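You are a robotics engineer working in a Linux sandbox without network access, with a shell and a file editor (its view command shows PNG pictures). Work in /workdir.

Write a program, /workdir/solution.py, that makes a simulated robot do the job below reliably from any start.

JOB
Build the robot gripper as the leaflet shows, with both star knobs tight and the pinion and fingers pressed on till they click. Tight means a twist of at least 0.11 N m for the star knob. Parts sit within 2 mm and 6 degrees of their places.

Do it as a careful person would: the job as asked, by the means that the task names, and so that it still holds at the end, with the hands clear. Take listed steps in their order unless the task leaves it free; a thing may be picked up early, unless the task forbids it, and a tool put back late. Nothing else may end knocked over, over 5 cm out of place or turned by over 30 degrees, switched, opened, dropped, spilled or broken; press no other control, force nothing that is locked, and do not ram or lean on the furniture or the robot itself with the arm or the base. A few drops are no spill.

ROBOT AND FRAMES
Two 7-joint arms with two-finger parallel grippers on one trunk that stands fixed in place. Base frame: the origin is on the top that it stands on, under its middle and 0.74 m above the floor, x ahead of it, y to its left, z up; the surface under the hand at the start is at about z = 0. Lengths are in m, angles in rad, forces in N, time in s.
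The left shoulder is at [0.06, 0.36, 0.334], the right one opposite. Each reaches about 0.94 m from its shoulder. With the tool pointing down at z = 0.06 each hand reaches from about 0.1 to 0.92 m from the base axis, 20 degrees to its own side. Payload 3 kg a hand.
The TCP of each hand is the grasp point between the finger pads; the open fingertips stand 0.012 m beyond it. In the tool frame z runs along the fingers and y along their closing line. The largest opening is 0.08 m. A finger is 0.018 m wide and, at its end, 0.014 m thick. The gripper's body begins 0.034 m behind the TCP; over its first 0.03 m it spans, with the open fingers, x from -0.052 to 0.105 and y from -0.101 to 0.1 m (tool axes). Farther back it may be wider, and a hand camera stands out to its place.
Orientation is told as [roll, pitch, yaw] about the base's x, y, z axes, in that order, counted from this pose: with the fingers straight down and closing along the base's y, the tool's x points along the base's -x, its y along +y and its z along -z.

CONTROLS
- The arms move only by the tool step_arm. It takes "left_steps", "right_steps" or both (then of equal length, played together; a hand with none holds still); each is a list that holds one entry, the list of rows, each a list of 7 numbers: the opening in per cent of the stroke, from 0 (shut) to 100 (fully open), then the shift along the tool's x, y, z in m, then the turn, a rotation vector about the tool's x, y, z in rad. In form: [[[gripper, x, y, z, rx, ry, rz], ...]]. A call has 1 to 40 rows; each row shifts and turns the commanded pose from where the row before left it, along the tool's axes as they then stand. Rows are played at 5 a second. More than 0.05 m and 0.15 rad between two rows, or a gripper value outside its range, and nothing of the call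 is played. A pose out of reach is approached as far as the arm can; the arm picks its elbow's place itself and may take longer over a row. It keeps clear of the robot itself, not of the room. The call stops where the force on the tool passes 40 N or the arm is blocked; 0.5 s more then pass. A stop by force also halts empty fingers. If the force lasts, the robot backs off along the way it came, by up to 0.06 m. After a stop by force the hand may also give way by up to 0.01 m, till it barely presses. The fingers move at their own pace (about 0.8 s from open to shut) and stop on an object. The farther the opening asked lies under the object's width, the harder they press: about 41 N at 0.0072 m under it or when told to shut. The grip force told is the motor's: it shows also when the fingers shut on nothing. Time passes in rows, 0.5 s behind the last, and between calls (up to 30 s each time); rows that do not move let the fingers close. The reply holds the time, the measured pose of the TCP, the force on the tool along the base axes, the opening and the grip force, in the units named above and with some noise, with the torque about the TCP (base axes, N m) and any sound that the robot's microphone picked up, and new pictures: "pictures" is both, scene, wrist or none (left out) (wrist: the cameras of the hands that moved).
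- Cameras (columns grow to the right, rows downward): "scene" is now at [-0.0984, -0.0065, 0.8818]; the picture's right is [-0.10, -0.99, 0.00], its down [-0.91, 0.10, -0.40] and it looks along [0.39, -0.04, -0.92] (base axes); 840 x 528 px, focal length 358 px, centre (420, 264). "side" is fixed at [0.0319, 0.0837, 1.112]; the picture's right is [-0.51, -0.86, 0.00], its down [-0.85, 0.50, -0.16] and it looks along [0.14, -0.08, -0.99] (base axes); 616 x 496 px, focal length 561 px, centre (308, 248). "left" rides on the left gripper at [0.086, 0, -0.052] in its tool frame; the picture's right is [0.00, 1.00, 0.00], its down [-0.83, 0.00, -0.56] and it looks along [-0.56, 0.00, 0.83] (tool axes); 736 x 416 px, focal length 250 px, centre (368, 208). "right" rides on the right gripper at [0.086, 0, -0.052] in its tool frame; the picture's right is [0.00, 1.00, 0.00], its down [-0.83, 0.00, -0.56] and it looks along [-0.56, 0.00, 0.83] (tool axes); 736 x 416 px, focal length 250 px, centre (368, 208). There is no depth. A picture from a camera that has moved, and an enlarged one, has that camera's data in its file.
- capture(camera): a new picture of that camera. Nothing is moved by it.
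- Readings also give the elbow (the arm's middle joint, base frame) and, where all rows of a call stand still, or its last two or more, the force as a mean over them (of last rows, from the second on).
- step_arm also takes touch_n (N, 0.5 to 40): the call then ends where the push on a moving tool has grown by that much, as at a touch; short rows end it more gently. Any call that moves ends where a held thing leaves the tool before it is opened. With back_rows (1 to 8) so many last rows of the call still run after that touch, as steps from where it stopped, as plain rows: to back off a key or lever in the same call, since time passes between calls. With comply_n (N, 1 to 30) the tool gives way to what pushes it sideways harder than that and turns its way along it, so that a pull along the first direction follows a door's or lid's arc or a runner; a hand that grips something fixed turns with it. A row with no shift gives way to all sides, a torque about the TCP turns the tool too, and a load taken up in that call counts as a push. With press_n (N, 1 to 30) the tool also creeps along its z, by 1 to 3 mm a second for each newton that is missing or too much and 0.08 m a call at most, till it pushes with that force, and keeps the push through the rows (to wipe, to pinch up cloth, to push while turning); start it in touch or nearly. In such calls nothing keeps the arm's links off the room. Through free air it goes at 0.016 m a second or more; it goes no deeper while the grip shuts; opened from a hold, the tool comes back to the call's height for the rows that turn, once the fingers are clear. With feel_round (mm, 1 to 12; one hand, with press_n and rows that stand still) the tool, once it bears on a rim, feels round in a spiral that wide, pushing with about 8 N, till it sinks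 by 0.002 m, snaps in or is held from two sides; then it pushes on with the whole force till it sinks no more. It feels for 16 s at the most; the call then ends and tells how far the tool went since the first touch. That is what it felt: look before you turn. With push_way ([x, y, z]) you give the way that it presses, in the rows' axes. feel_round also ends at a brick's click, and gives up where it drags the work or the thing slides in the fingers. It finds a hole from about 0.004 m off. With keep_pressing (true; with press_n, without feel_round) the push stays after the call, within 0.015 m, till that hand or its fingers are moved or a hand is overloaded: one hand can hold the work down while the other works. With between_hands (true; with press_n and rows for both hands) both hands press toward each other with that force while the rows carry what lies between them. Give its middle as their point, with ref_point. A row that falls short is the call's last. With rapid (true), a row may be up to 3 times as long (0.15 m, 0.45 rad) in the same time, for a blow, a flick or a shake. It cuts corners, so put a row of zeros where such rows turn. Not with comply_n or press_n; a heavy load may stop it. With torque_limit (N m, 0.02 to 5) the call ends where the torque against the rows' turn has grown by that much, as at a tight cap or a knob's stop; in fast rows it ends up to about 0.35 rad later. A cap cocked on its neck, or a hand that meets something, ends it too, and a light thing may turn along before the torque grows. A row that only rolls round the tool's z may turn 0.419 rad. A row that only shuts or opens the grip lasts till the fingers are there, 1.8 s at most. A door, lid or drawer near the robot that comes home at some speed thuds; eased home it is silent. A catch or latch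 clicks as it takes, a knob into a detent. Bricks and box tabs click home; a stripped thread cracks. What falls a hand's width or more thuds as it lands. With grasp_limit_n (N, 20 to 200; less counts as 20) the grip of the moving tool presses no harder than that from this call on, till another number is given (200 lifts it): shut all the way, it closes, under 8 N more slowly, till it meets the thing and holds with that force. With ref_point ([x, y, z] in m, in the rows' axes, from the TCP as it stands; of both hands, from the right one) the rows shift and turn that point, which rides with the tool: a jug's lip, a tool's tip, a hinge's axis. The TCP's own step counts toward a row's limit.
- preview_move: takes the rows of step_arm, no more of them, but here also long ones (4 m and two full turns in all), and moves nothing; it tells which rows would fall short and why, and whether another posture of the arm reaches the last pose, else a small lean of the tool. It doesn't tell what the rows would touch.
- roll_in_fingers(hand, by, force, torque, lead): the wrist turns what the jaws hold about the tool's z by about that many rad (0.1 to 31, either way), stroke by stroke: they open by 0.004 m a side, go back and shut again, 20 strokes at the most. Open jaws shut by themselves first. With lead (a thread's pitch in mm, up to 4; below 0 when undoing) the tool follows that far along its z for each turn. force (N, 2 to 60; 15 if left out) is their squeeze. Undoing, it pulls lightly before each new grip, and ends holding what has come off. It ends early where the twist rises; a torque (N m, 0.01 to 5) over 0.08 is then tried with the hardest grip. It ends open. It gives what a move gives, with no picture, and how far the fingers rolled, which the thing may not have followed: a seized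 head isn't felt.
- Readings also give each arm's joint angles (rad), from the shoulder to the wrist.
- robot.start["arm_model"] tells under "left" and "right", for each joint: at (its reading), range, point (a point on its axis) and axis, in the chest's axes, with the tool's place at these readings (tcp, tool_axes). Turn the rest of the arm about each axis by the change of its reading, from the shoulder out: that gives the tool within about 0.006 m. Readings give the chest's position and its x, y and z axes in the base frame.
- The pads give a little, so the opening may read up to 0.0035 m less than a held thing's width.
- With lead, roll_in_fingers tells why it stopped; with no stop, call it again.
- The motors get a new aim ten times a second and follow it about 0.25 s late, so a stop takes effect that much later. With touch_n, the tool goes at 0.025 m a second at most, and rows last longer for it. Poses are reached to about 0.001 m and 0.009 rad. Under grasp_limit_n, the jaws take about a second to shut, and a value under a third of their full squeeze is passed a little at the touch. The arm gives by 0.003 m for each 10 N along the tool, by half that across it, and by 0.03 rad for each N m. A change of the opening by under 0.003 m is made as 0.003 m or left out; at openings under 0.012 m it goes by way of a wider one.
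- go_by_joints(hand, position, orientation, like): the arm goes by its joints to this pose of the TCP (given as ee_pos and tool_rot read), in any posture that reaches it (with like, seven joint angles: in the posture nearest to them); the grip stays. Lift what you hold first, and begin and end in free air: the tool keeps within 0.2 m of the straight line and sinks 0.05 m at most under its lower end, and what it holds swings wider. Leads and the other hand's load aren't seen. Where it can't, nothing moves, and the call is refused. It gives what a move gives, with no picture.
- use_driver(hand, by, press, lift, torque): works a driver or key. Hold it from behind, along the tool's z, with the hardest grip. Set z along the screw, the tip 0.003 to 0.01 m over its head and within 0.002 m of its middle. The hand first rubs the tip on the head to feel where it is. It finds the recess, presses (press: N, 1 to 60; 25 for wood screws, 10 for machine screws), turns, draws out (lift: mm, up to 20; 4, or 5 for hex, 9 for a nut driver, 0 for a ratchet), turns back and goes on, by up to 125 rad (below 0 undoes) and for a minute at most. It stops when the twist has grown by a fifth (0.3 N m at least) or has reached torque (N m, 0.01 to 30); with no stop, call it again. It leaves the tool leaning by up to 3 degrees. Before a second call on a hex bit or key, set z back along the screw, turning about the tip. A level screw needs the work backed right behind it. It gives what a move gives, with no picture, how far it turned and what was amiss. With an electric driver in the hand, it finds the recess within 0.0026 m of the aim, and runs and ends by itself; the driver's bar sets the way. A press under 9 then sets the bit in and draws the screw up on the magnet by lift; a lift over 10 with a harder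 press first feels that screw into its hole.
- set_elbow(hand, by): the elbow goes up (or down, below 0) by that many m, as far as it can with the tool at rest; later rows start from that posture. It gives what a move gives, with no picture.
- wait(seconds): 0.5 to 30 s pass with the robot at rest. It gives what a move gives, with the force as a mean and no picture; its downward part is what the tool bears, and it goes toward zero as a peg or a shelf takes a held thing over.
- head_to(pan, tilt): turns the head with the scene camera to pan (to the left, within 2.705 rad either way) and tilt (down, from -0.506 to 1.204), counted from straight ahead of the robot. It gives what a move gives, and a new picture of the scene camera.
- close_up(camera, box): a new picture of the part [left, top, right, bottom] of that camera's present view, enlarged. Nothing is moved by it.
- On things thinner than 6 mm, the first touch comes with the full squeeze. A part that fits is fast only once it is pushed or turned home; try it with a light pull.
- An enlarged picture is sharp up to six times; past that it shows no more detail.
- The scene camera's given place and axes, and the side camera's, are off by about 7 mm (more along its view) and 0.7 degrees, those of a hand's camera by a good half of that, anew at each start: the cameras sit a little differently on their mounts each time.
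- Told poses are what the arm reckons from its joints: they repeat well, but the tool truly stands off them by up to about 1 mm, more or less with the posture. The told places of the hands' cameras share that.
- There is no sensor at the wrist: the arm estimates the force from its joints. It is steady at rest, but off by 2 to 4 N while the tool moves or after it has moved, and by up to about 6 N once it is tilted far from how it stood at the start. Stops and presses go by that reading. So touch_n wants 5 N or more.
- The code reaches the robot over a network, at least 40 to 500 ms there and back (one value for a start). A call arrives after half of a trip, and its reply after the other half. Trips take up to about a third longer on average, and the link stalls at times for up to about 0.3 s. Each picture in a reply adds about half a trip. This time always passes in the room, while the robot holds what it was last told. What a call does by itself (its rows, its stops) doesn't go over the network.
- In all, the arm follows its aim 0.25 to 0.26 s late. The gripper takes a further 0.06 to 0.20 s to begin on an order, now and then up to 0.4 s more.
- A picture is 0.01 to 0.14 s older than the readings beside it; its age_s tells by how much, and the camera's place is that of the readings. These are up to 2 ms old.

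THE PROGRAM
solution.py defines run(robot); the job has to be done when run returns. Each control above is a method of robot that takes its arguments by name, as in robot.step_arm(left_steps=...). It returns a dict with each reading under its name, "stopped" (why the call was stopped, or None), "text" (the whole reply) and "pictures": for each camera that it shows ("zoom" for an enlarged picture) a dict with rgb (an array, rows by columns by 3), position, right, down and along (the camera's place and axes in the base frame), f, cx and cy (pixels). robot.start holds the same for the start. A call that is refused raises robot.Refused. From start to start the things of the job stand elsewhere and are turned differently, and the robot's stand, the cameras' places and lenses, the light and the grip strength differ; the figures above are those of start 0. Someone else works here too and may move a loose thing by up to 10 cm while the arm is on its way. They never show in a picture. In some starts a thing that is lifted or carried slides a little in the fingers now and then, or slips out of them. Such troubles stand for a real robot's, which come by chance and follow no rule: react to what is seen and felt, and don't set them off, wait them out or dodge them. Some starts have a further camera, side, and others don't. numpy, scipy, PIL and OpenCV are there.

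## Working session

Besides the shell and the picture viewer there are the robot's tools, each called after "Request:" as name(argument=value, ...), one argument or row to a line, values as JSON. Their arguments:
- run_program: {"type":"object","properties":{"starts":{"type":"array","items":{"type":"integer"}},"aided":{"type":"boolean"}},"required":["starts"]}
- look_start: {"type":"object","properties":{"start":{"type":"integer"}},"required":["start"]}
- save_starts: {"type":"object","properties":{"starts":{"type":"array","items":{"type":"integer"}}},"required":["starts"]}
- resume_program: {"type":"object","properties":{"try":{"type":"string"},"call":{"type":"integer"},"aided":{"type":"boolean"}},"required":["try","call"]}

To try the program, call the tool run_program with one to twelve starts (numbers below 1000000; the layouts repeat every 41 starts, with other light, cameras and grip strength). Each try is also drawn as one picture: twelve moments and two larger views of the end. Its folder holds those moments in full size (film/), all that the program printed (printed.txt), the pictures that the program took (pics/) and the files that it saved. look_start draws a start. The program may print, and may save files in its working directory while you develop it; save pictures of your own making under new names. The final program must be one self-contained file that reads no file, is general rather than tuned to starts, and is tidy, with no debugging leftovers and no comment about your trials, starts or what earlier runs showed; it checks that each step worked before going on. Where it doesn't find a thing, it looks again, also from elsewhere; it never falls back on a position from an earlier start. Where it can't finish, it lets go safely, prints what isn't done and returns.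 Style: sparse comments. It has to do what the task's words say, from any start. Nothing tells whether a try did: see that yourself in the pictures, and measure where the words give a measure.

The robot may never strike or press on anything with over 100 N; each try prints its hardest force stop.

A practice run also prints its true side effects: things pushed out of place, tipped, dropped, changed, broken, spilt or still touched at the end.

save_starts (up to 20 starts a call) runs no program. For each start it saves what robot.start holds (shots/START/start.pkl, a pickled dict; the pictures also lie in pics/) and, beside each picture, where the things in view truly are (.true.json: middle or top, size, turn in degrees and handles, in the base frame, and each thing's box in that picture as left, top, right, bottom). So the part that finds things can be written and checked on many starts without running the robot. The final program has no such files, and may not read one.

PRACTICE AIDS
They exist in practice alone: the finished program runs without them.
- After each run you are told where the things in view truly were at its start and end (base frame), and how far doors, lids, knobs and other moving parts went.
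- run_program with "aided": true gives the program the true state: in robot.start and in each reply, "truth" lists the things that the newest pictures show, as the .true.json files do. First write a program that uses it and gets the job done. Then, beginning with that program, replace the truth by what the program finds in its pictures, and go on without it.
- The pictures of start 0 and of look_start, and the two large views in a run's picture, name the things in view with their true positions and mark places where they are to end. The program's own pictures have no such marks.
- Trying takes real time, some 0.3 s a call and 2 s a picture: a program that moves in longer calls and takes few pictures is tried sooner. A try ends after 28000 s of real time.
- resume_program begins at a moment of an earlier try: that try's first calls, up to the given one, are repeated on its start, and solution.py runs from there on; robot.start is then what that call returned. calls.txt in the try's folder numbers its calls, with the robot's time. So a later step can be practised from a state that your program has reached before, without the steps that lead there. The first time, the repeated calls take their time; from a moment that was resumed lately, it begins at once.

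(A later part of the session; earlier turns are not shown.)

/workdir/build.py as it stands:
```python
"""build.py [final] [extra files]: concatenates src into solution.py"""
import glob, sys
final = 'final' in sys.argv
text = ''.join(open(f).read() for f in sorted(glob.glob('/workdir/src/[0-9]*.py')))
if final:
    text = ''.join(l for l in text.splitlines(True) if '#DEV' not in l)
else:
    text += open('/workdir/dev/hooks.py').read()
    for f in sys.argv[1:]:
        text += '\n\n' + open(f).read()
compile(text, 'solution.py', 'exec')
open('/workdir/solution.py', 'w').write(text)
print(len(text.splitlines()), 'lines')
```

```bash
cd /workdir && cat src/10_shape.py src/15_parts.py src/20_fit.py
```

```text
# ---------------------------------------------------------------- part models

def rect(x0, x1, y0, y1, z, r=0.0, n=4):
    if not r:
        return np.array([[x1, y1, z], [x0, y1, z], [x0, y0, z], [x1, y0, z]], float)
    hubs = rect(x0 + r, x1 - r, y0 + r, y1 - r, z)
    arcs = [(k + np.linspace(0, 1, n + 1)) * PI / 2 for k in range(4)]
    return np.vstack([c + r * np.c_[np.cos(a), np.sin(a), 0 * a] for c, a in zip(hubs, arcs)])


def block(x0, x1, y0, y1, z0, z1, bevel=0.0, r=0.0):
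    """Rings of a box whose top edge is bevelled inward (outward below 0, as at a hole's mouth)."""
    rings = [rect(x0, x1, y0, y1, z0, r), rect(x0, x1, y0, y1, z1 - abs(bevel), r)]
    if bevel:
        rings.append(rect(x0 + bevel, x1 - bevel, y0 + bevel, y1 - bevel, z1, r and max(r - bevel, 0.3)))
    return rings


def lathe(x, y, profile, n=32):
    a = np.arange(n) * 2 * PI / n
    return [np.c_[x + r * np.cos(a), y + r * np.sin(a), z + 0 * a] for r, z in profile]


def planes(points):
    return np.unique(np.round(ConvexHull(points).equations, 7), axis=0)


def span(hull, P, D):
    """Where the rays P + t D enter and leave a convex hull."""
    gap = P @ hull[:, :3].T + hull[:, 3]
    rate = D @ hull[:, :3].T
    rate[np.abs(rate) < 1e-9] = 1e-9
    t = -gap / rate
    return np.where(rate < 0, t, -np.inf).max(1), np.where(rate > 0, t, np.inf).min(1)


class Shape:
    """A part as lofted solids and holes, with sample points along its edges."""

    def __init__(self, spacing=1.0):
        self.spacing, self.lumps, self.solids, self.holes, self.rows = spacing * MM, [], [], [], []

    def add(self, rings, hole=False, solid=True, mute=(), ribs=True, frame=None):
        V = np.array(rings) * MM
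        W = np.roll(V, -1, 1)
        side = unit(np.cross(W[:-1] - V[:-1] + W[1:] - V[1:], V[1:] - V[:-1] + W[1:] - W[:-1]))
        cap = np.broadcast_to(UP, V[:1].shape)
        faces = np.concatenate([-cap, -side if hole else side, cap])
        edges = [(V[k], W[k], faces[k], faces[k + 1]) for k in range(len(V)) if k not in mute]
        if ribs:
            edges += [(V[k - 1], V[k], np.roll(faces[k], 1, 0), faces[k]) for k in range(1, len(V))]
        F = np.eye(4) if frame is None else frame
        corners = put(F, V.reshape(-1, 3))
        if hole:
            self.holes.append(planes(corners))
        else:
            self.lumps.append(corners)
            self.solids += [(corners, planes(corners))] * solid
        for group in edges:
            for a, b, n1, n2 in zip(*group):
                n = max(1, round(dist(a, b) / self.spacing))
                for t in (np.arange(n) + 0.5) / n:
                    self.rows.append(np.r_[put(F, a + t * (b - a)), F[:3, :3] @ unit(b - a), F[:3, :3] @ n1,
                                           F[:3, :3] @ n2, dist(a, b) / n / MM, len(self.holes) * hole])
        return self

    def done(self):
        A = self.rows = np.array(self.rows)
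        self.P, self.tangent, self.n1, self.n2 = A[:, 0:3], A[:, 3:6], A[:, 6:9], A[:, 9:12]
        self.length, self.hole = A[:, 12], A[:, 13]
        self.crease = (self.n1 * self.n2).sum(1) < 0.85
        self.corners = np.vstack(self.lumps)
        self.low, self.high = self.corners.min(0), self.corners.max(0)
        self.middle = (self.low + self.high) / 2
        self.radius = dist(self.high, self.low) / 2
        return self

    def hides(self, P, eye):
        D = unit(eye - P)
        hidden = np.zeros(len(P), bool)
        for corners, hull in self.solids:
            hub = corners.mean(0)
            near = np.linalg.norm(np.cross(hub - P, D), axis=1) < np.linalg.norm(corners - hub, axis=1).max()
            near &= ~hidden
            enter, leave = span(hull + [0, 0, 0, 0.03 * MM], P[near], D[near])
            hidden[near] = leave > np.maximum(enter, 0.05 * MM)
        return hidden

    def outline(self, T, eye, others=()):
        """Indices of the samples that can be seen from eye."""
        e = put(inv(T), eye)
        f1, f2 = ((e - self.P) * self.n1).sum(1) > 0, ((e - self.P) * self.n2).sum(1) > 0
        idx = np.flatnonzero((f1 ^ f2) | (self.crease & f1 & f2))
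        P = self.P[idx]
        for k, hull in enumerate(self.holes):
            inside = self.hole[idx] == k + 1
            D = unit(e - P[inside])
            P[inside] += D * np.clip(span(hull - [0, 0, 0, 0.01 * MM], P[inside], D)[1], 0, 0.05)[:, None]
        seen = ~self.hides(P, e)
        for shape, S in others:
            seen[seen] = ~shape.hides(put(inv(S) @ T, P[seen]), put(inv(S), eye))
        return idx[seen]


def merged(members):
    """One shape from several (shape, frame)."""
    whole = Shape()
    for shape, T in members:
        rows = shape.rows.copy()
        rows[:, :12] = (rows[:, :12].reshape(-1, 3) @ T[:3, :3].T).reshape(-1, 12)
        rows[:, :3] += T[:3, 3]
        rows[:, 13] += (shape.hole > 0) * len(whole.holes)
        whole.rows += list(rows)
        whole.lumps += [put(T, corners) for corners in shape.lumps]
        whole.solids += [(put(T, corners), hull @ inv(T)) for corners, hull in shape.solids]
        whole.holes += [hull @ inv(T) for hull in shape.holes]
    return whole.done()


def body_shape():
    s = Shape(1.5).add(block(-74, 74, -28, 28, 1.3, 30, r=7))
    s.add(block(-30.3, 10.3, -10.3, 10.3, 3.6, 30, -1.2), hole=True)
    s.add(block(-48.4, -38.9, -10.3, 10.3, 30, 35, 1.2)).add(block(21.9, 48.4, -10.3, 10.3, 30, 35, 1.2))
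    for F in (at(), at(yaw=PI)):
        s.add(block(-52, 52, 24.27, 28, 30, 37, 1.2), frame=F).add(block(48.3, 52, -24.3, 24.3, 30, 37, 1.2), frame=F)
        s.add(lathe(64, 0, [(2.5, 30), (2.5, 58.5), (1.5, 60)], 16), frame=F, mute=(1, 2))
    return s.done()


def servo_shape():
    s = Shape().add(block(-20, 20, -10, 10, 0.6, 33.1, 0.6, 1.5)).add(block(-27, 27, -9, 9, 26, 28, r=2.2))
    s.add(lathe(10, 0, [(6.1, 33), (6.1, 33.9)]), mute=(0,))
    s.add(lathe(10, 0, [(3, 34), (3, 40), (2.12, 40.9)], 24), mute=(0,))
    s.add(block(-20.1, 20.1, -10.1, 10.1, 11.6, 24.7, r=1.5), solid=False, ribs=False)
    for x, y in itertools.product((-24.05, 24.05), (-5, 5)):
        s.add(lathe(x, y, [(1.92, 28), (1.92, 28.05)], 16), solid=False, mute=(0,), ribs=False)
    return s.done()


def pinion_shape():
    def tooth(root, waist, tip, z):
        half = np.array([[13.3, tip, z], [11.65, waist, z], [10.1, root, z]])
        return np.vstack([half, half[::-1] * [1, -1, 1]])

    s = Shape().add(lathe(0, 0, [(10.1, 0), (10.1, 8)]), mute=(0,), ribs=False)
    s.add(lathe(0, 0, [(3.06, 0), (3.06, 8)]), hole=True, mute=(0,), ribs=False)
    for k in range(16):
        s.add([tooth(1.19, 1.14, 0.35, 0), tooth(1.19, 1.14, 0.35, 6.4), tooth(0.39, 0.39, 0.15, 8)],
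              frame=at(yaw=k * PI / 8), mute=(1,))
    return s.done()


def rack_shape():
    def tooth(root, tip, z):
        return np.array([[tip, 8.25, z], [-tip, 8.25, z], [-root, 5.1, z], [root, 5.1, z]])

    s = Shape().add(block(-36, 36, -5.1, 5.1, 0.5, 17)).add(block(24, 36, -3.5, 3.5, 17, 23.9))
    s.add(block(25.5, 34.5, -3.5, 3.5, 23.9, 35.9, 1.1))
    for k in range(14):
        s.add([tooth(1.9, 0.44, 0.5), tooth(1.9, 0.44, 15.6), tooth(0.66, 0.1, 17.2)],
              frame=at((k - 6.5) * 1.5 * PI), mute=(1,))
    return s.done()


def spacer_shape():
    s = Shape().add(lathe(0, 0, [(6, 0.45), (6, 17.7), (5.7, 18)], 48), mute=(1,))
    return s.add(lathe(0, 0, [(2.85, 0), (2.85, 17.16), (3.69, 18)]), hole=True, mute=(0,), ribs=False).done()


def cover_shape():
    s = Shape(1.5).add(block(-74, 74, -28, 28, 0.05, 5, r=7))
    for F in (at(), at(yaw=PI)):
        s.add(lathe(64, 0, [(2.84, 0), (2.84, 4.2), (3.65, 5)], 24), hole=True, ribs=False, mute=(0,), frame=F)
        s.add(block(10.5, 49.6, -23, -15.1, 0, 5, -0.84), hole=True, mute=(0,), frame=F)
    return s.done()


def knob_shape():
    def star(valley, flank, spread, peak, z):
        a = (np.arange(6)[:, None] * PI / 3 + [-PI / 6, -spread, 0, spread]).ravel()
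        r = np.tile([valley, flank, peak, flank], 6)
        return np.c_[r * np.cos(a), r * np.sin(a), z + 0 * a]

    s = Shape().add([star(8.48, 9.23, 0.315, 10.49, 4.2), star(8.48, 9.23, 0.315, 10.49, 12.4),
                     star(8.3, 9.43, 0.258, 9.83, 13)], solid=False, mute=(1,))
    s.add(lathe(0, 0, [(8.2, 4.2), (8.2, 12.95)], 12), mute=(0, 1), ribs=False)
    s.add(lathe(0, 0, [(6, 0), (6, 4.2)], 12), mute=(0, 1), ribs=False)
    return s.add(lathe(0, 0, [(2.8, 0), (2.8, 12.43), (3.37, 13)]), hole=True, mute=(0,), ribs=False).done()


def finger_shape():
    s = Shape().add(block(-8.5, 8.5, -8, 26.5, 0, 16, 0.8)).add(block(-4, 4, -7, 7, 16, 56, 1.4))
    socket = pose((0, 19 * MM, 0), turn((0, PI, 0)))
    return s.add(block(-4.62, 4.62, -3.63, 3.63, -12, 0, -1.04), hole=True, frame=socket).done()


def tip_shape():
    s = Shape().add(block(-7.33, 7.33, -10.3, 10.3, 0, 28, 1.45, 2.6))
    return s.add(block(-4.2, 4.2, -7.2, 7.2, -24, 0, -1.0), hole=True, frame=pose(R=turn((0, PI, 0)))).done()


SHAPES = {"body": body_shape(), "servo": servo_shape(), "pinion": pinion_shape(), "rack": rack_shape(),
          "spacer": spacer_shape(), "cover": cover_shape(), "knob": knob_shape(), "finger": finger_shape(),
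          "tip": tip_shape()}

JAW = (Shape(3).add([rect(-9.3, 9.3, 0.2, 16, -4.5), rect(-9.3, 9.3, 0.2, 14.5, 12.3)])
       .add([rect(-10, 10, 10, 29, -40), rect(-10, 10, 14, 28, -20), rect(-9.3, 9.3, 8, 16, -4.5)]).done())
BULK = {"body": [(-74, 74, -28, 28, 0, 37), (61.5, 66.5, -2.5, 2.5, 37, 60), (-66.5, -61.5, -2.5, 2.5, 37, 60)],
        "servo": [(-27, 27, -10, 10, 0, 34), (7, 13, -3, 3, 34, 41)],
        "pinion": [(-12.5, 12.5, -12.5, 12.5, 0, 8)],
        "rack": [(-36, 36, -5.1, 8.3, 0, 17), (24, 36, -3.5, 3.5, 17, 36)],
        "spacer": [(-6, 6, -6, 6, 0, 18)],
        "cover": [(-74, 74, -28, 28, 0, 5)],
        "knob": [(-10, 10, -10, 10, 0, 13)],
        "finger": [(-8.5, 8.5, -8, 26.5, 0, 16), (-4, 4, -7, 7, 16, 56)],
        "tip": [(-7.4, 7.4, -10.3, 10.3, 0, 28)]}
SPINS = {"pinion": 16, "spacer": 16, "knob": 6, "tip": 2, "cover": 2}
SIDES = {"servo": (Y, -Y, X, -X, -Z), "pinion": (X + Y / 5, -Z), "rack": (Y, -Y, -Z), "spacer": (X,), "knob": (Y, -Z),
         "finger": (X, -X, Y, -Y), "tip": (X, Y, -Z)}


def grounded(shape, T, height=0.0):
    """T, raised or lowered till the shape's lowest corner is at that height."""
    return lifted(T, height - put(T, shape.corners)[:, 2].min())


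def rests(kind):
    """The poses in which a part can lie on the table, upright first."""
    shape, bulk = SHAPES[kind], np.array(BULK[kind]).reshape(-1, 3, 2) * MM
    centre = np.average(bulk.mean(2), 0, np.diff(bulk).prod((1, 2)))
    hull = planes(shape.corners)
    feet = centre - (hull[:, :3] @ centre + hull[:, 3])[:, None] * hull[:, :3]
    stable = hull[(feet @ hull[:, :3].T + hull[:, 3]).max(1) < 1e-6]
    found = [at(z=12), at()] if kind == "cover" else [at()]
    for side in SIDES.get(kind, ()):
        *down, height = stable[(stable[:, :3] @ side).argmin()]
        found.append(pose(-height * UP, Rotation.align_vectors([-UP], [down])[0].as_matrix()))
    return found


RESTS = {kind: rests(kind) for kind in SHAPES}

# ---------------------------------------------------------------- fitting models to pictures

class View:
    """A picture, its camera's true pose (x right, y down, z along) and the shapes that screen things in it."""

    def __init__(self, picture, mount=np.zeros(6), tool=None, screens=()):
        self.rgb, self.tool, self.screens, self.maps = picture["rgb"], tool, list(screens), {}
        self.told = pose(picture["position"], Rotation.from_matrix(
            np.c_[picture["right"], picture["down"], picture["along"]]).as_matrix())
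        self.f, self.c = picture["f"], np.array([picture["cx"], picture["cy"]]) - 0.5
        self.size = np.array(self.rgb.shape[1::-1])
        self.lab = cv2.cvtColor(cv2.GaussianBlur(self.rgb.astype(np.float32) / 255, (0, 0), 0.9), cv2.COLOR_RGB2LAB)
        self.remount(mount)
        self.slack = 0.03

    def remount(self, mount):
        self.T = nudge(self.told, mount)
        self.eye = self.T[:3, 3]

    def project(self, P):
        Q = (np.asarray(P) - self.eye) @ self.T[:3, :3]
        return self.c + self.f * Q[..., :2] / np.maximum(Q[..., 2:], 1e-3)

    def ground(self, uv, z=0.0):
        """Where the rays through these pixels meet the height z."""
        q = (np.asarray(uv, float) - self.c) / self.f
        D = q[..., :1] * self.T[:3, 0] + q[..., 1:] * self.T[:3, 1] + self.T[:3, 2]
        return self.eye + D * (z - self.eye[2]) / np.minimum(D[..., 2:], -1e-3)

    def scale(self, P):
        """Pixels per metre at P."""
        return self.f / np.maximum((np.asarray(P) - self.eye) @ self.T[:3, 2], 1e-3)

    def shows(self, uv, margin=0.0):
        return ((uv > margin) & (uv < self.size - 1 - margin)).all(-1)

    def edges(self, shape, T, margin=4):
        """The model's visible samples: index, pixel, direction across the edge and weight."""
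        idx = shape.outline(T, self.eye, self.screens)
        P = put(T, shape.P[idx])
        uv = self.project(P)
        along = self.project(P + 1e-4 * shape.tangent[idx] @ T[:3, :3].T) - uv
        weight = shape.length[idx] * np.minimum(1, np.linalg.norm(along, axis=1) / (1e-4 * self.scale(P)))
        keep = self.shows(uv, margin)
        return idx[keep], uv[keep], (unit(along)[:, ::-1] * [1, -1])[keep], weight[keep]


class Match:
    """The picture edges found within reach of a model's edges."""

    def __init__(self, view, shape, T, reach):
        idx, uv, normal, weight = view.edges(shape, T)
        self.view, self.total, self.px = view, weight.sum(), float(view.scale(put(T, shape.middle)))
        window = max(reach * self.px, 1.5)
        s = np.arange(-math.ceil(window) - 2, math.ceil(window) + 2.1, 0.5)
        strength = np.zeros((len(idx), len(s) - 2))
        if len(idx):
            line = uv[:, None] + s[:, None] * normal[:, None]
            side = (normal[:, ::-1] * [1, -1])[:, None]
            colour = sum(cv2.remap(view.lab, (line + k * side).astype(np.float32), None, cv2.INTER_CUBIC,
                                   borderMode=cv2.BORDER_REPLICATE) for k in (-1.5, 0, 1.5)) / 3
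            strength = np.linalg.norm(colour[:, 2:] - colour[:, :-2], axis=2)
        a, b, c, s = strength[:, :-2], strength[:, 1:-1], strength[:, 2:], s[2:-2]
        merit = np.where((b >= a) & (b > c) & (np.abs(s) <= window + 0.5), b / (b + 2) * np.exp(-(s / window) ** 2), 0)
        rows, k = np.arange(len(idx)), merit.argmax(1)
        a, b, c = a[rows, k], b[rows, k], c[rows, k]
        shift = s[k] + 0.25 * (a - c) / np.minimum(a - 2 * b + c, -1e-6)
        ok = (merit[rows, k] > 0) & (b > 0.45)
        self.idx, self.P, self.normal = idx[ok], shape.P[idx[ok]], normal[ok]
        self.level = ((uv * normal).sum(1) + shift)[ok]
        self.weight = (weight * b ** 2 / (b ** 2 + 1))[ok]

    def errors(self, T):
        return ((self.view.project(put(T, self.P)) * self.normal).sum(1) - self.level) / self.px

    def support(self, T, tolerance=0.15 * MM):
        return float(self.weight @ np.exp(-(self.errors(T) / max(tolerance, 0.8 / self.px)) ** 2))


def solve(errors, weight, x, sigma, tolerance, rounds=3):
    """Robust least squares, with x held near 0 by a prior of that sigma."""
    free = np.flatnonzero(sigma)
    for _ in range(rounds):
        e = errors(x)
        J = np.stack([(errors(x + 1e-6 * (np.arange(len(x)) == i)) - e) / 1e-6 for i in free], 1)
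        w = weight / (1 + (e / tolerance) ** 2) ** 2 / (0.25 * MM) ** 2
        prior = 1 / np.asarray(sigma)[free] ** 2
        x = x.copy()
        x[free] -= np.linalg.solve(J.T * w @ J + np.diag(prior), J.T @ (w * e) + prior * x[free])
    return x


def refine(views, shape, T0, sigma, start=None, reaches=(0.9, 0.5, 0.3, 0.2)):
    """The pose near T0 that best fits the edges, and the share of the model's edges that it explains."""
    x = np.zeros(6) if start is None else offset(T0, start) * (np.asarray(sigma) > 0)
    for reach in np.array(reaches) * MM:
        found = [Match(v, shape, nudge(T0, x), reach) for v in views]
        weight = np.concatenate([m.weight for m in found])
        if len(weight) < 10:
            return T0, 0.0
        tolerance = max(reach * 0.6, 0.7 / min(m.px for m in found))
        x = solve(lambda y: np.concatenate([m.errors(nudge(T0, y)) for m in found]), weight, x, sigma, tolerance)
    T = nudge(T0, x)
    return T, sum(m.support(T) for m in found) / sum(m.total for m in found)


def edge_maps(view, grain, P):
    """Edge strength in 8 directions, on a copy of the picture with pixels of about that grain."""
    k = min(1.0, 1.2 ** -round(math.log(grain * float(view.scale(P)), 1.2)))
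    if k not in view.maps:
        lab = cv2.resize(view.lab, None, fx=k, fy=k, interpolation=cv2.INTER_AREA)
        gx, gy = cv2.Sobel(lab, -1, 1, 0) / 8, cv2.Sobel(lab, -1, 0, 1) / 8
        xx, xy, yy = (np.einsum("ijk,ijk->ij", a, b) for a, b in ((gx, gx), (gx, gy), (gy, gy)))
        raw = np.sqrt(np.abs([xx * math.cos(a) ** 2 + xy * math.sin(2 * a) + yy * math.sin(a) ** 2
                              for a in np.arange(8) * PI / 8]))
        net = np.maximum(raw - 0.7 * np.roll(raw, 4, 0), 0)
        view.maps[k] = np.pad(net / (net + 2.5), ((0, 0), (1, 1), (1, 1)))
    return view.maps[k], k


def sweep(view, shape, T0, ranges, grain, keep):
    """Tries a grid of nudges of T0 and gives the best few distinct poses."""
    idx, uv, normal, weight = view.edges(shape, T0, margin=-20)
    if len(idx) < 10:
        return []
    pick = np.searchsorted(np.cumsum(weight), (np.arange(260) + 0.5) / 260 * weight.sum())
    P, uv, normal = shape.P[idx[pick]], uv[pick], normal[pick]
    maps, k = edge_maps(view, grain, put(T0, shape.middle))
    J = np.stack([view.project(put(nudge(T0, d), P)) - uv for d in np.eye(6) * 1e-4]) * 1e4 * k
    steps = 1.5 / np.maximum(np.sqrt((J ** 2).sum(2).mean(1)), 1e-6)
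    axes = [np.linspace(-r, r, 2 * math.ceil(r / s) + 1) for r, s in zip(ranges, steps)]
    grid = np.stack(np.meshgrid(*axes, indexing="ij"), -1).reshape(-1, 6).astype(np.float32)
    way = np.round(np.arctan2(normal[:, 1], normal[:, 0]) * 8 / PI).astype(int) % 8
    base, J = ((uv + 0.5) * k + 1).astype(np.float32), J.astype(np.float32)
    score = np.concatenate([
        maps[way, np.clip((base[:, 1] + g @ J[..., 1]).astype(np.int32), 0, maps.shape[1] - 1),
             np.clip((base[:, 0] + g @ J[..., 0]).astype(np.int32), 0, maps.shape[2] - 1)].mean(1)
        for g in np.array_split(grid, len(grid) // 2000 + 1)])
    best = []
    while len(best) < keep and score.max() > (0.8 * best[0][0] if best else 0):
        i = score.argmax()
        best.append((score[i], nudge(T0, grid[i].astype(float))))
        score[(np.abs(grid - grid[i]) <= 1.6 * steps).all(1)] = 0
    return [T for _, T in best]


def locate(view, shape, T0, ranges, sigma, grain=0.5 * MM, keep=3):
    fits = [refine([view], shape, T0, sigma, T) for T in sweep(view, shape, T0, ranges, grain, keep)]
    return max(fits, key=lambda f: f[1], default=(T0, 0.0))


def hand_eye(views, shape, T0):
    """A camera's error of mounting, and the pose of a thing on the table that it saw from several sides."""
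    found = []
    for view in views:
        T, quality = locate(view, shape, T0, (0.016, 0.016, 0.004, 0, 0, 0.06), (0.02, 0.02, 0.006, 0.02, 0.02, 0.1),
                            grain=1.2 * MM)
        T, quality = locate(view, shape, T, (0.002, 0.002, 0.002, 0, 0, 0.01), (0.01, 0.01, 0.006, 0.02, 0.02, 0.05))
        note("  calibration view", round(quality, 2), np.round(offset(T0, T) * 1000, 1))  #DEV
        if quality > 0.45:
            found.append(Match(view, shape, T, 0.2 * MM))
    if len(found) < 3:
        return None

    def errors(x):
        return np.concatenate([m.errors(m.view.T @ inv(nudge(m.view.told, x[6:])) @ nudge(T0, x[:6])) for m in found])

    x, sigma = np.zeros(12), [0.05, 0.05, 0, 0, 0, 0.3] + [0.005] * 3 + [0.01] * 3
    for tolerance in (0.05, 0.003, 0.001):
        x = solve(errors, np.concatenate([m.weight for m in found]) / 20, x, sigma, tolerance)
    note("  mount", np.round(x[6:] * 1000, 2), "residual", np.round(np.median(np.abs(errors(x))) * 1000, 3))  #DEV
    return (x[6:], nudge(T0, x[:6])) if np.median(np.abs(errors(x))) < 0.5 * MM else None
```

```bash
cd /workdir && cat src/25_find.py
```

```text
# ---------------------------------------------------------------- finding things by colour and outline

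PAINT = {"body": "grey", "servo": "grey", "pinion": "yellow", "rack": "blue", "spacer": "grey", "cover": "green",
         "knob": "grey", "finger": "orange", "tip": "red"}


def tints(view):
    L = np.log(cv2.GaussianBlur(view.rgb.astype(np.float32), (0, 0), 1.0) + 6)
    return np.dstack([L[..., 0] - L[..., 1], L[..., 2] - L[..., 1], L.mean(2)])


def table_tone(view):
    """The tint of the table between the arms."""
    P = np.array(list(itertools.product(np.linspace(0.15, 0.35, 30), np.linspace(-0.2, 0.2, 30), [0])))
    return np.median(sample(tints(view), view.project(P)), 0)


def sample(image, uv):
    h, w = image.shape[:2]
    return image[np.clip(uv[..., 1] + 0.5, 0, h - 1).astype(int), np.clip(uv[..., 0] + 0.5, 0, w - 1).astype(int)]


def colours(view, tone):
    """Masks of the colours in a picture, judged against the table."""
    F = tints(view)
    some = F[::4, ::4].reshape(-1, 3)
    for radius in (0.08, 0.05, 0.04):
        near = some[np.linalg.norm(some[:, :2] - tone[:2], axis=1) < radius]
        tone = np.median(near, 0) if len(near) > 500 else tone
    u, v, light = np.moveaxis(F - tone, 2, 0)
    wood = (np.hypot(u - 0.01, v + 0.01) < 0.075) & (light > -1.0)
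    card = ~wood & (v < -0.04) & (v > -0.4) & (u > 0.04) & (u < 0.26)
    return {"wood": wood, "card": card, "brown": wood | card, "dark": light < -0.7, "dim": light < -0.1,
            "odd": (np.hypot(u, v) > 0.15) | (light < -1.0),
            "grey": (v > 0.09) & (u > -0.35) & (u < 0.6 * v - 0.06) | (light < -1.2) & (np.abs(u) < 0.3),
            "yellow": (v < -0.55) & (u < 0.25) & (u > -0.2), "orange": (v < -0.4) & (u > 0.25),
            "red": (u > 0.65) & (v > -0.25), "green": (u < -0.5) & (v < 0.15), "blue": (u < -0.32) & (v > 0.45)}


def disc(radius):
    return cv2.getStructuringElement(cv2.MORPH_ELLIPSE, (2 * round(radius) + 1,) * 2)


def silhouette(view, shape, T, size, corner=0, k=1.0):
    mask = np.zeros(size, np.uint8)
    for lump in shape.lumps:
        uv = np.clip((view.project(put(T, lump)) - corner + 0.5) * k - 0.5, -4000, 4000)
        cv2.fillConvexPoly(mask, cv2.convexHull(np.round(uv * 16).astype(np.int32)), 1, cv2.LINE_8, 4)
    return mask


def islands(view, mask, wood, least, most, shore):
    """The patches of the mask that lie on the table and whose area is in that range, with their places."""
    px = float(view.scale(view.ground(view.size / 2)))
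    mask = cv2.morphologyEx(mask.astype(np.uint8), cv2.MORPH_CLOSE, disc(min(1.5 * MM * px, 10)))
    _, labels, stats, middles = cv2.connectedComponentsWithStats(mask)
    for n, (area, middle) in enumerate(zip(stats[1:, 4], middles[1:]), 1):
        P = view.ground(middle, 0.01)
        px = float(view.scale(P))
        if least < area / px ** 2 < most and -0.08 < P[0] < 0.72 and dist(P, view.eye) < 1.3:
            patch = (labels == n).astype(np.uint8)
            inner, outer = (cv2.dilate(patch, np.ones((2 * round(r * px) + 1,) * 2)) for r in (0.004, 0.009))
            if wood[outer > inner].sum() > shore * (outer > inner).sum():
                yield patch, P


def guesses(view, patch, P, shape, ways, spins):
    """(overlap, index of the resting way, pose) for the poses whose outline best covers the patch."""
    px = float(view.scale(P))
    k = min(1.0, 24 / (shape.radius * px))
    pad = round(2.6 * shape.radius * px)
    x, y, w, h = cv2.boundingRect(patch)
    field = cv2.resize(np.pad(patch[y:y + h, x:x + w], pad).astype(np.float32), None, fx=k, fy=k,
                       interpolation=cv2.INTER_AREA)
    found = []
    for n, rest in enumerate(ways):
        period = 2 * PI / (spins if abs(rest[2, 2]) > 0.999 else 1)
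        for yaw in np.arange(0, period - 0.01, PI / 12):
            T = pose(R=rz(yaw)) @ rest
            middle = put(T, shape.middle)
            T[:3, 3] += view.ground(view.project(P), middle[2]) - middle
            corner = view.project(P) - pad / 2
            stamp = silhouette(view, shape, T, (round(pad * k),) * 2, corner, k).astype(np.float32)
            _, common, _, place = cv2.minMaxLoc(cv2.GaussianBlur(cv2.matchTemplate(field, stamp, cv2.TM_CCORR), (3, 3), 0))
            shift = np.array(place) / k + [x - pad, y - pad] - corner
            T[:3, 3] += view.ground(view.project(P) + shift, middle[2]) - put(T, shape.middle)
            found.append((common / (field.sum() + stamp.sum() - common), n, T))
    return sorted(found, key=lambda g: -g[0])


def slide(view, shape, T, reach, spin, sink=0.0003, keep=3):
    """Fits a thing that lies on the table."""
    frame = pose(put(T, shape.middle))
    L = inv(frame) @ T
    found, quality = locate(view, merged([(shape, L)]), frame, (reach, reach, 0, 0, 0, spin),
                            (0.01, 0.01, sink, 0, 0, 2 * spin), max(0.5 * MM, reach / 12), keep)
    return found @ L, quality


def triangulate(steep, low, shape, T, spin):
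    """Betters a pose found in a steep view by a second view from low down."""
    frame = pose(put(T, shape.middle))
    L = inv(frame) @ T
    shape = merged([(shape, L)])
    near, quality = locate(low, shape, frame, (0.002, 0.002, 0, 0, 0, 0), (0.003, 0.003, 0, 0, 0, spin))
    if quality < 0.15:
        return T, quality
    found = [Match(steep, shape, frame, 0.2 * MM), Match(low, shape, near, 0.2 * MM)]
    x = solve(lambda y: np.concatenate([m.errors(nudge(frame, y)) for m in found]),
              np.concatenate([m.weight / m.weight.sum() * 20 for m in found]), np.zeros(6),
              (0.01, 0.01, 0.001, 0, 0, spin), 0.002)
    note("  low", round(quality, 2), mm(offset(frame, near)), "joint", mm(x))  #DEV
    return nudge(frame, x) @ L, quality


def spot(view, masks, kind, shape=None):
    """(merit, pose) for each part of that kind in the picture, the best first."""
    mask = masks[PAINT[kind]] if shape is None else ~masks["wood"]
    shape = shape or SHAPES[kind]
    sizes = np.sort(shape.high - shape.low)
    # Bare metal mirrors the table, so a spacer's patch shows only a bit of it.
    shiny = kind == "spacer"
    found = []
    for patch, P in islands(view, mask, masks["wood"], sizes[0] * sizes[1] * (0.08 if shiny else 0.4),
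                            sizes[1] * sizes[2] * (1.5 if shiny else 4.5), 0.65 if shiny else 0.35):
        dark, dim = (masks[shade][patch > 0].mean() for shade in ("dark", "dim"))
        if {"servo": dark < 0.45, "knob": dim < 0.6, "spacer": dark > 0.45}.get(kind):
            continue
        options = guesses(view, patch, P, shape, RESTS[kind], 48 if shiny else SPINS.get(kind, 1))
        tried, fits = [], []
        for overlap, n, T in options:
            angles = [dist(offset(T, S)[3:]) for m, S in tried if m == n]
            if shiny:
                skip = any(not 0.3 < a < PI - 0.3 for a in angles)
            else:
                skip = overlap < max(0.45, options[0][0] - 0.15) or len(angles) == 3 or min(angles, default=1) < 0.3
            if not skip:
                tried.append((n, T))
                spin = 0.3 * n if shiny else min(0.2, 1.2 * PI / SPINS.get(kind, 1))
                T, quality = slide(view, shape, T, 0.007 if shiny else 0.002 + shape.radius / 20, spin, keep=2)
                in_view = view.shows(view.project(put(T, shape.P))).mean()
                fits.append((quality * in_view ** 2 * (1 if shiny else min(1, overlap / 0.8)) * (1 if n else 1.1), T))
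                note("      guess", kind, np.round(P[:2], 3), n, round(float(overlap), 2), round(quality, 2)) if VERBOSE else None  #DEV
        found += sorted(fits, key=lambda f: -f[0])[:1]
    return sorted(found, key=lambda f: -f[0])


def pairs(a, b, across, n):
    """Points on both sides of the line from a to b."""
    return np.stack([np.linspace(a, b, n) + s * np.array(across) for s in (-1, 1)], 1)


def leaflet_marks(d):
    lines = [pairs((0, -200, 0), (0, 200, 0), (-d, 0, 0), 40)]
    lines += [pairs((4, s * 210, 11), (30, s * 210, 82), (0, s * d, 0), 5) for s in (1, -1)]
    face = pairs((8, -200, 22), (8, 200, 22), (0, 0, 0), 20)
    return [(np.vstack(lines), "grey", "wood", 1.0), (face, "wood", "wood", -1.0)]


def carton_marks(d):
    ring = np.stack([lathe(27, 0, [(54.5 + s * d, 140)], 24)[0] for s in (-1, 1)], 1)
    foot = [pairs((-95, s * 105, 0), (95, s * 105, 0), (0, s * d, 0), 10) for s in (1, -1)]
    foot += [pairs((-105, -95, 0), (-105, 95, 0), (-d, 0, 0), 10)]
    return [(ring, "orange", "brown", 1.0), (np.vstack(foot), "card", "wood", 0.5)]


def probe(view, masks, marks, middle, reach, step):
    """The score and (x, y, heading) of the best place within reach for a thing whose colour changes at the marks."""
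    xs, ys, yaws = (c + np.linspace(-r, r, 2 * math.ceil(r / s) + 1) for c, r, s in zip(middle, reach, step))
    places = np.array(list(itertools.product(xs, ys, [0])))
    scores = np.zeros((len(yaws), len(places)))
    for score, yaw in zip(scores, yaws):
        for points, inner, outer, weight in marks:
            uv = view.project(places[:, None, None] + points * MM @ rz(yaw).T)
            hit = sample(masks[inner], uv[:, :, 0]) & sample(masks[outer], uv[:, :, 1]) & view.shows(uv).all(2)
            score += weight * hit.mean(1)
    k, n = np.nonzero(scores > scores.max() - 0.012)
    return scores.max(), np.median(np.c_[places[n, :2], yaws[k]], 0)


class Bulky:
    """A leaflet on its stand, or the stack of cartons."""

    def __init__(self, kind, place):
        self.kind, self.T, self.source = kind, pose((*place[:2], 0), rz(place[2])), None
        self.marks = leaflet_marks if kind == "leaflet" else carton_marks

    def boxes(self):
        if self.kind == "carton":
            return [box(self.T, -112, 112, -112, 112, 0, 140)]
        return [box(self.T @ pose(R=turn((0, 0.35, 0))), 0, 60, -210, 210, 0, 282), box(self.T, 97, 193, -210, 210, 0, 265)]

    def refit(self, view, masks):
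        score, place = probe(view, masks, self.marks(3), (*self.T[:2, 3], heading(self.T)), (0.02, 0.02, 0.06),
                             (0.002, 0.004, 0.01))
        note("  refit", self.kind, round(score, 2), mm(place - (*self.T[:2, 3], heading(self.T))))  #DEV
        if score > 0.15:
            self.T, self.source = pose((*place[:2], 0), rz(place[2])), view


def bulky_things(view, masks):
    """(score, thing) for the leaflets and cartons in a wide picture."""
    found = []
    for kind, marks, step in (("leaflet", leaflet_marks, (0.01, 0.02, 0.05)), ("carton", carton_marks, (0.015, 0.015, 0.1))):
        for y in np.arange(-1.0, 1.1, 0.25):
            score, place = probe(view, masks, marks(9), (0.47, y, 0), (0.16, 0.13, 0.2), step)
            if score > 0.35:
                found.append((score, Bulky(kind, place)))
    return found
```

```bash
cd /workdir && python build.py
```

```text
2148 lines
```

Request:
run_program(
  starts=[9],
  aided=true,
)

```text
start 9: the program ran to its end; ended at 614 s after 340 calls; force stops 0; side effects: none; picture: runs/022_start9/film.png
truly, at the start (base frame, m): gripper body middle [0.243, 0.012, 0.03], turned -79.0 degrees; servo middle [0.229, -0.132, 0.021], turned -112.0 degrees; slotted cover middle [0.375, -0.235, 0.015], turned -90.0 degrees; toothed rack middle [0.355, 0.159, 0.018], turned -17.0 degrees; spacer middle [0.373, -0.138, 0.009], turned 131.0 degrees; finger tip middle [0.431, 0.013, 0.014], turned -82.0 degrees; toothed rack middle [0.357, 0.028, 0.018], turned 163.0 degrees; spacer middle [0.167, -0.04, 0.009], turned 55.0 degrees; finger tip middle [0.127, -0.135, 0.014], turned -105.0 degrees; pinion middle [0.11, 0.116, 0.004], turned -64.0 degrees; star knob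 middle [0.272, 0.214, 0.007], turned -11.0 degrees; gripper finger middle [0.35, -0.086, 0.007], turned -66.0 degrees; star knob middle [0.285, -0.096, 0.007], turned -100.0 degrees; gripper finger middle [0.226, -0.246, 0.007], turned 24.0 degrees; leaflet middle [0.577, -0.082, 0.133], turned -89.0 degrees; thumb nut middle [0.25, 0.46, 0.007], turned -90.0 degrees
truly, at the end (base frame, m): gripper body middle [0.243, 0.012, 0.03], turned -79.0 degrees; servo middle [0.24, 0.021, 0.025], turned -79.0 degrees; slotted cover middle [0.375, -0.235, 0.015], turned -90.0 degrees; toothed rack middle [0.259, 0.015, 0.048], turned 102.0 degrees; spacer middle [0.23, 0.074, 0.039], turned 143.0 degrees; finger tip middle [0.431, 0.013, 0.014], turned -82.0 degrees; toothed rack middle [0.225, 0.008, 0.048], turned -78.0 degrees; spacer middle [0.255, -0.051, 0.039], turned 111.0 degrees; finger tip middle [0.127, -0.135, 0.014], turned -105.0 degrees; pinion middle [0.242, 0.012, 0.044], turned -169.0 degrees; star knob middle [0.272, 0.214, 0.007], turned -11.0 degrees; gripper finger middle [0.35, -0.086, 0.007], turned -66.0 degrees; star knob middle [0.285, -0.096, 0.007], turned -100.0 degrees; gripper finger middle [0.226, -0.246, 0.007], turned 24.0 degrees; carton of orange filament middle [0.41, -0.526, 0.105], turned -85.0 degrees; carton of grey filament middle [0.41, -0.52, 0.035], turned -92.0 degrees
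[27] site [0.243 0.011 0.031] -1.37 1.6628175680018376
[55] TROUBLE Trouble('the servo slid in the jaws') 
[69] TROUBLE Lost('the servo slipped out of the left hand') 
[70] search servo [0.438 0.261 0.   ]
[84] TROUBLE Lost('the servo slipped out of the left hand') 
[85] search servo [0.436 0.32  0.   ]
[99] TROUBLE Trouble('go_by_joints was refused (it found no way there; nothing moved)') 
[118] TROUBLE Trouble('the servo slid in the jaws') 
[188] TROUBLE Trouble('the rack slid in the jaws') 
[203] TROUBLE Lost('the rack slipped out of the right hand') 
[204] search rack [0.377 0.19  0.   ]
[279] TROUBLE Trouble('the spacer slid in the jaws') 
[330] TROUBLE Trouble('no hand gets to the cover') 
[331] TROUBLE Trouble('no hand gets to the cover') 
[332] TROUBLE Trouble('no hand gets to the cover') 
[333] TROUBLE Trouble('no hand gets to the cover') 
[334] TROUBLE Trouble('no hand gets to the cover') 
[335] TROUBLE Trouble('no hand gets to the cover') 
[336] TROUBLE Trouble('no hand gets to the cover') 
[337] TROUBLE Trouble('no hand gets to the cover') 
Stopped, since no hand gets to the cover. Not done: fitting a cover, fitting a knob, fitting a knob, tightening a knob, tightening a knob, fitting a finger, fitting a finger, fitting a tip, fitting a tip.
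```

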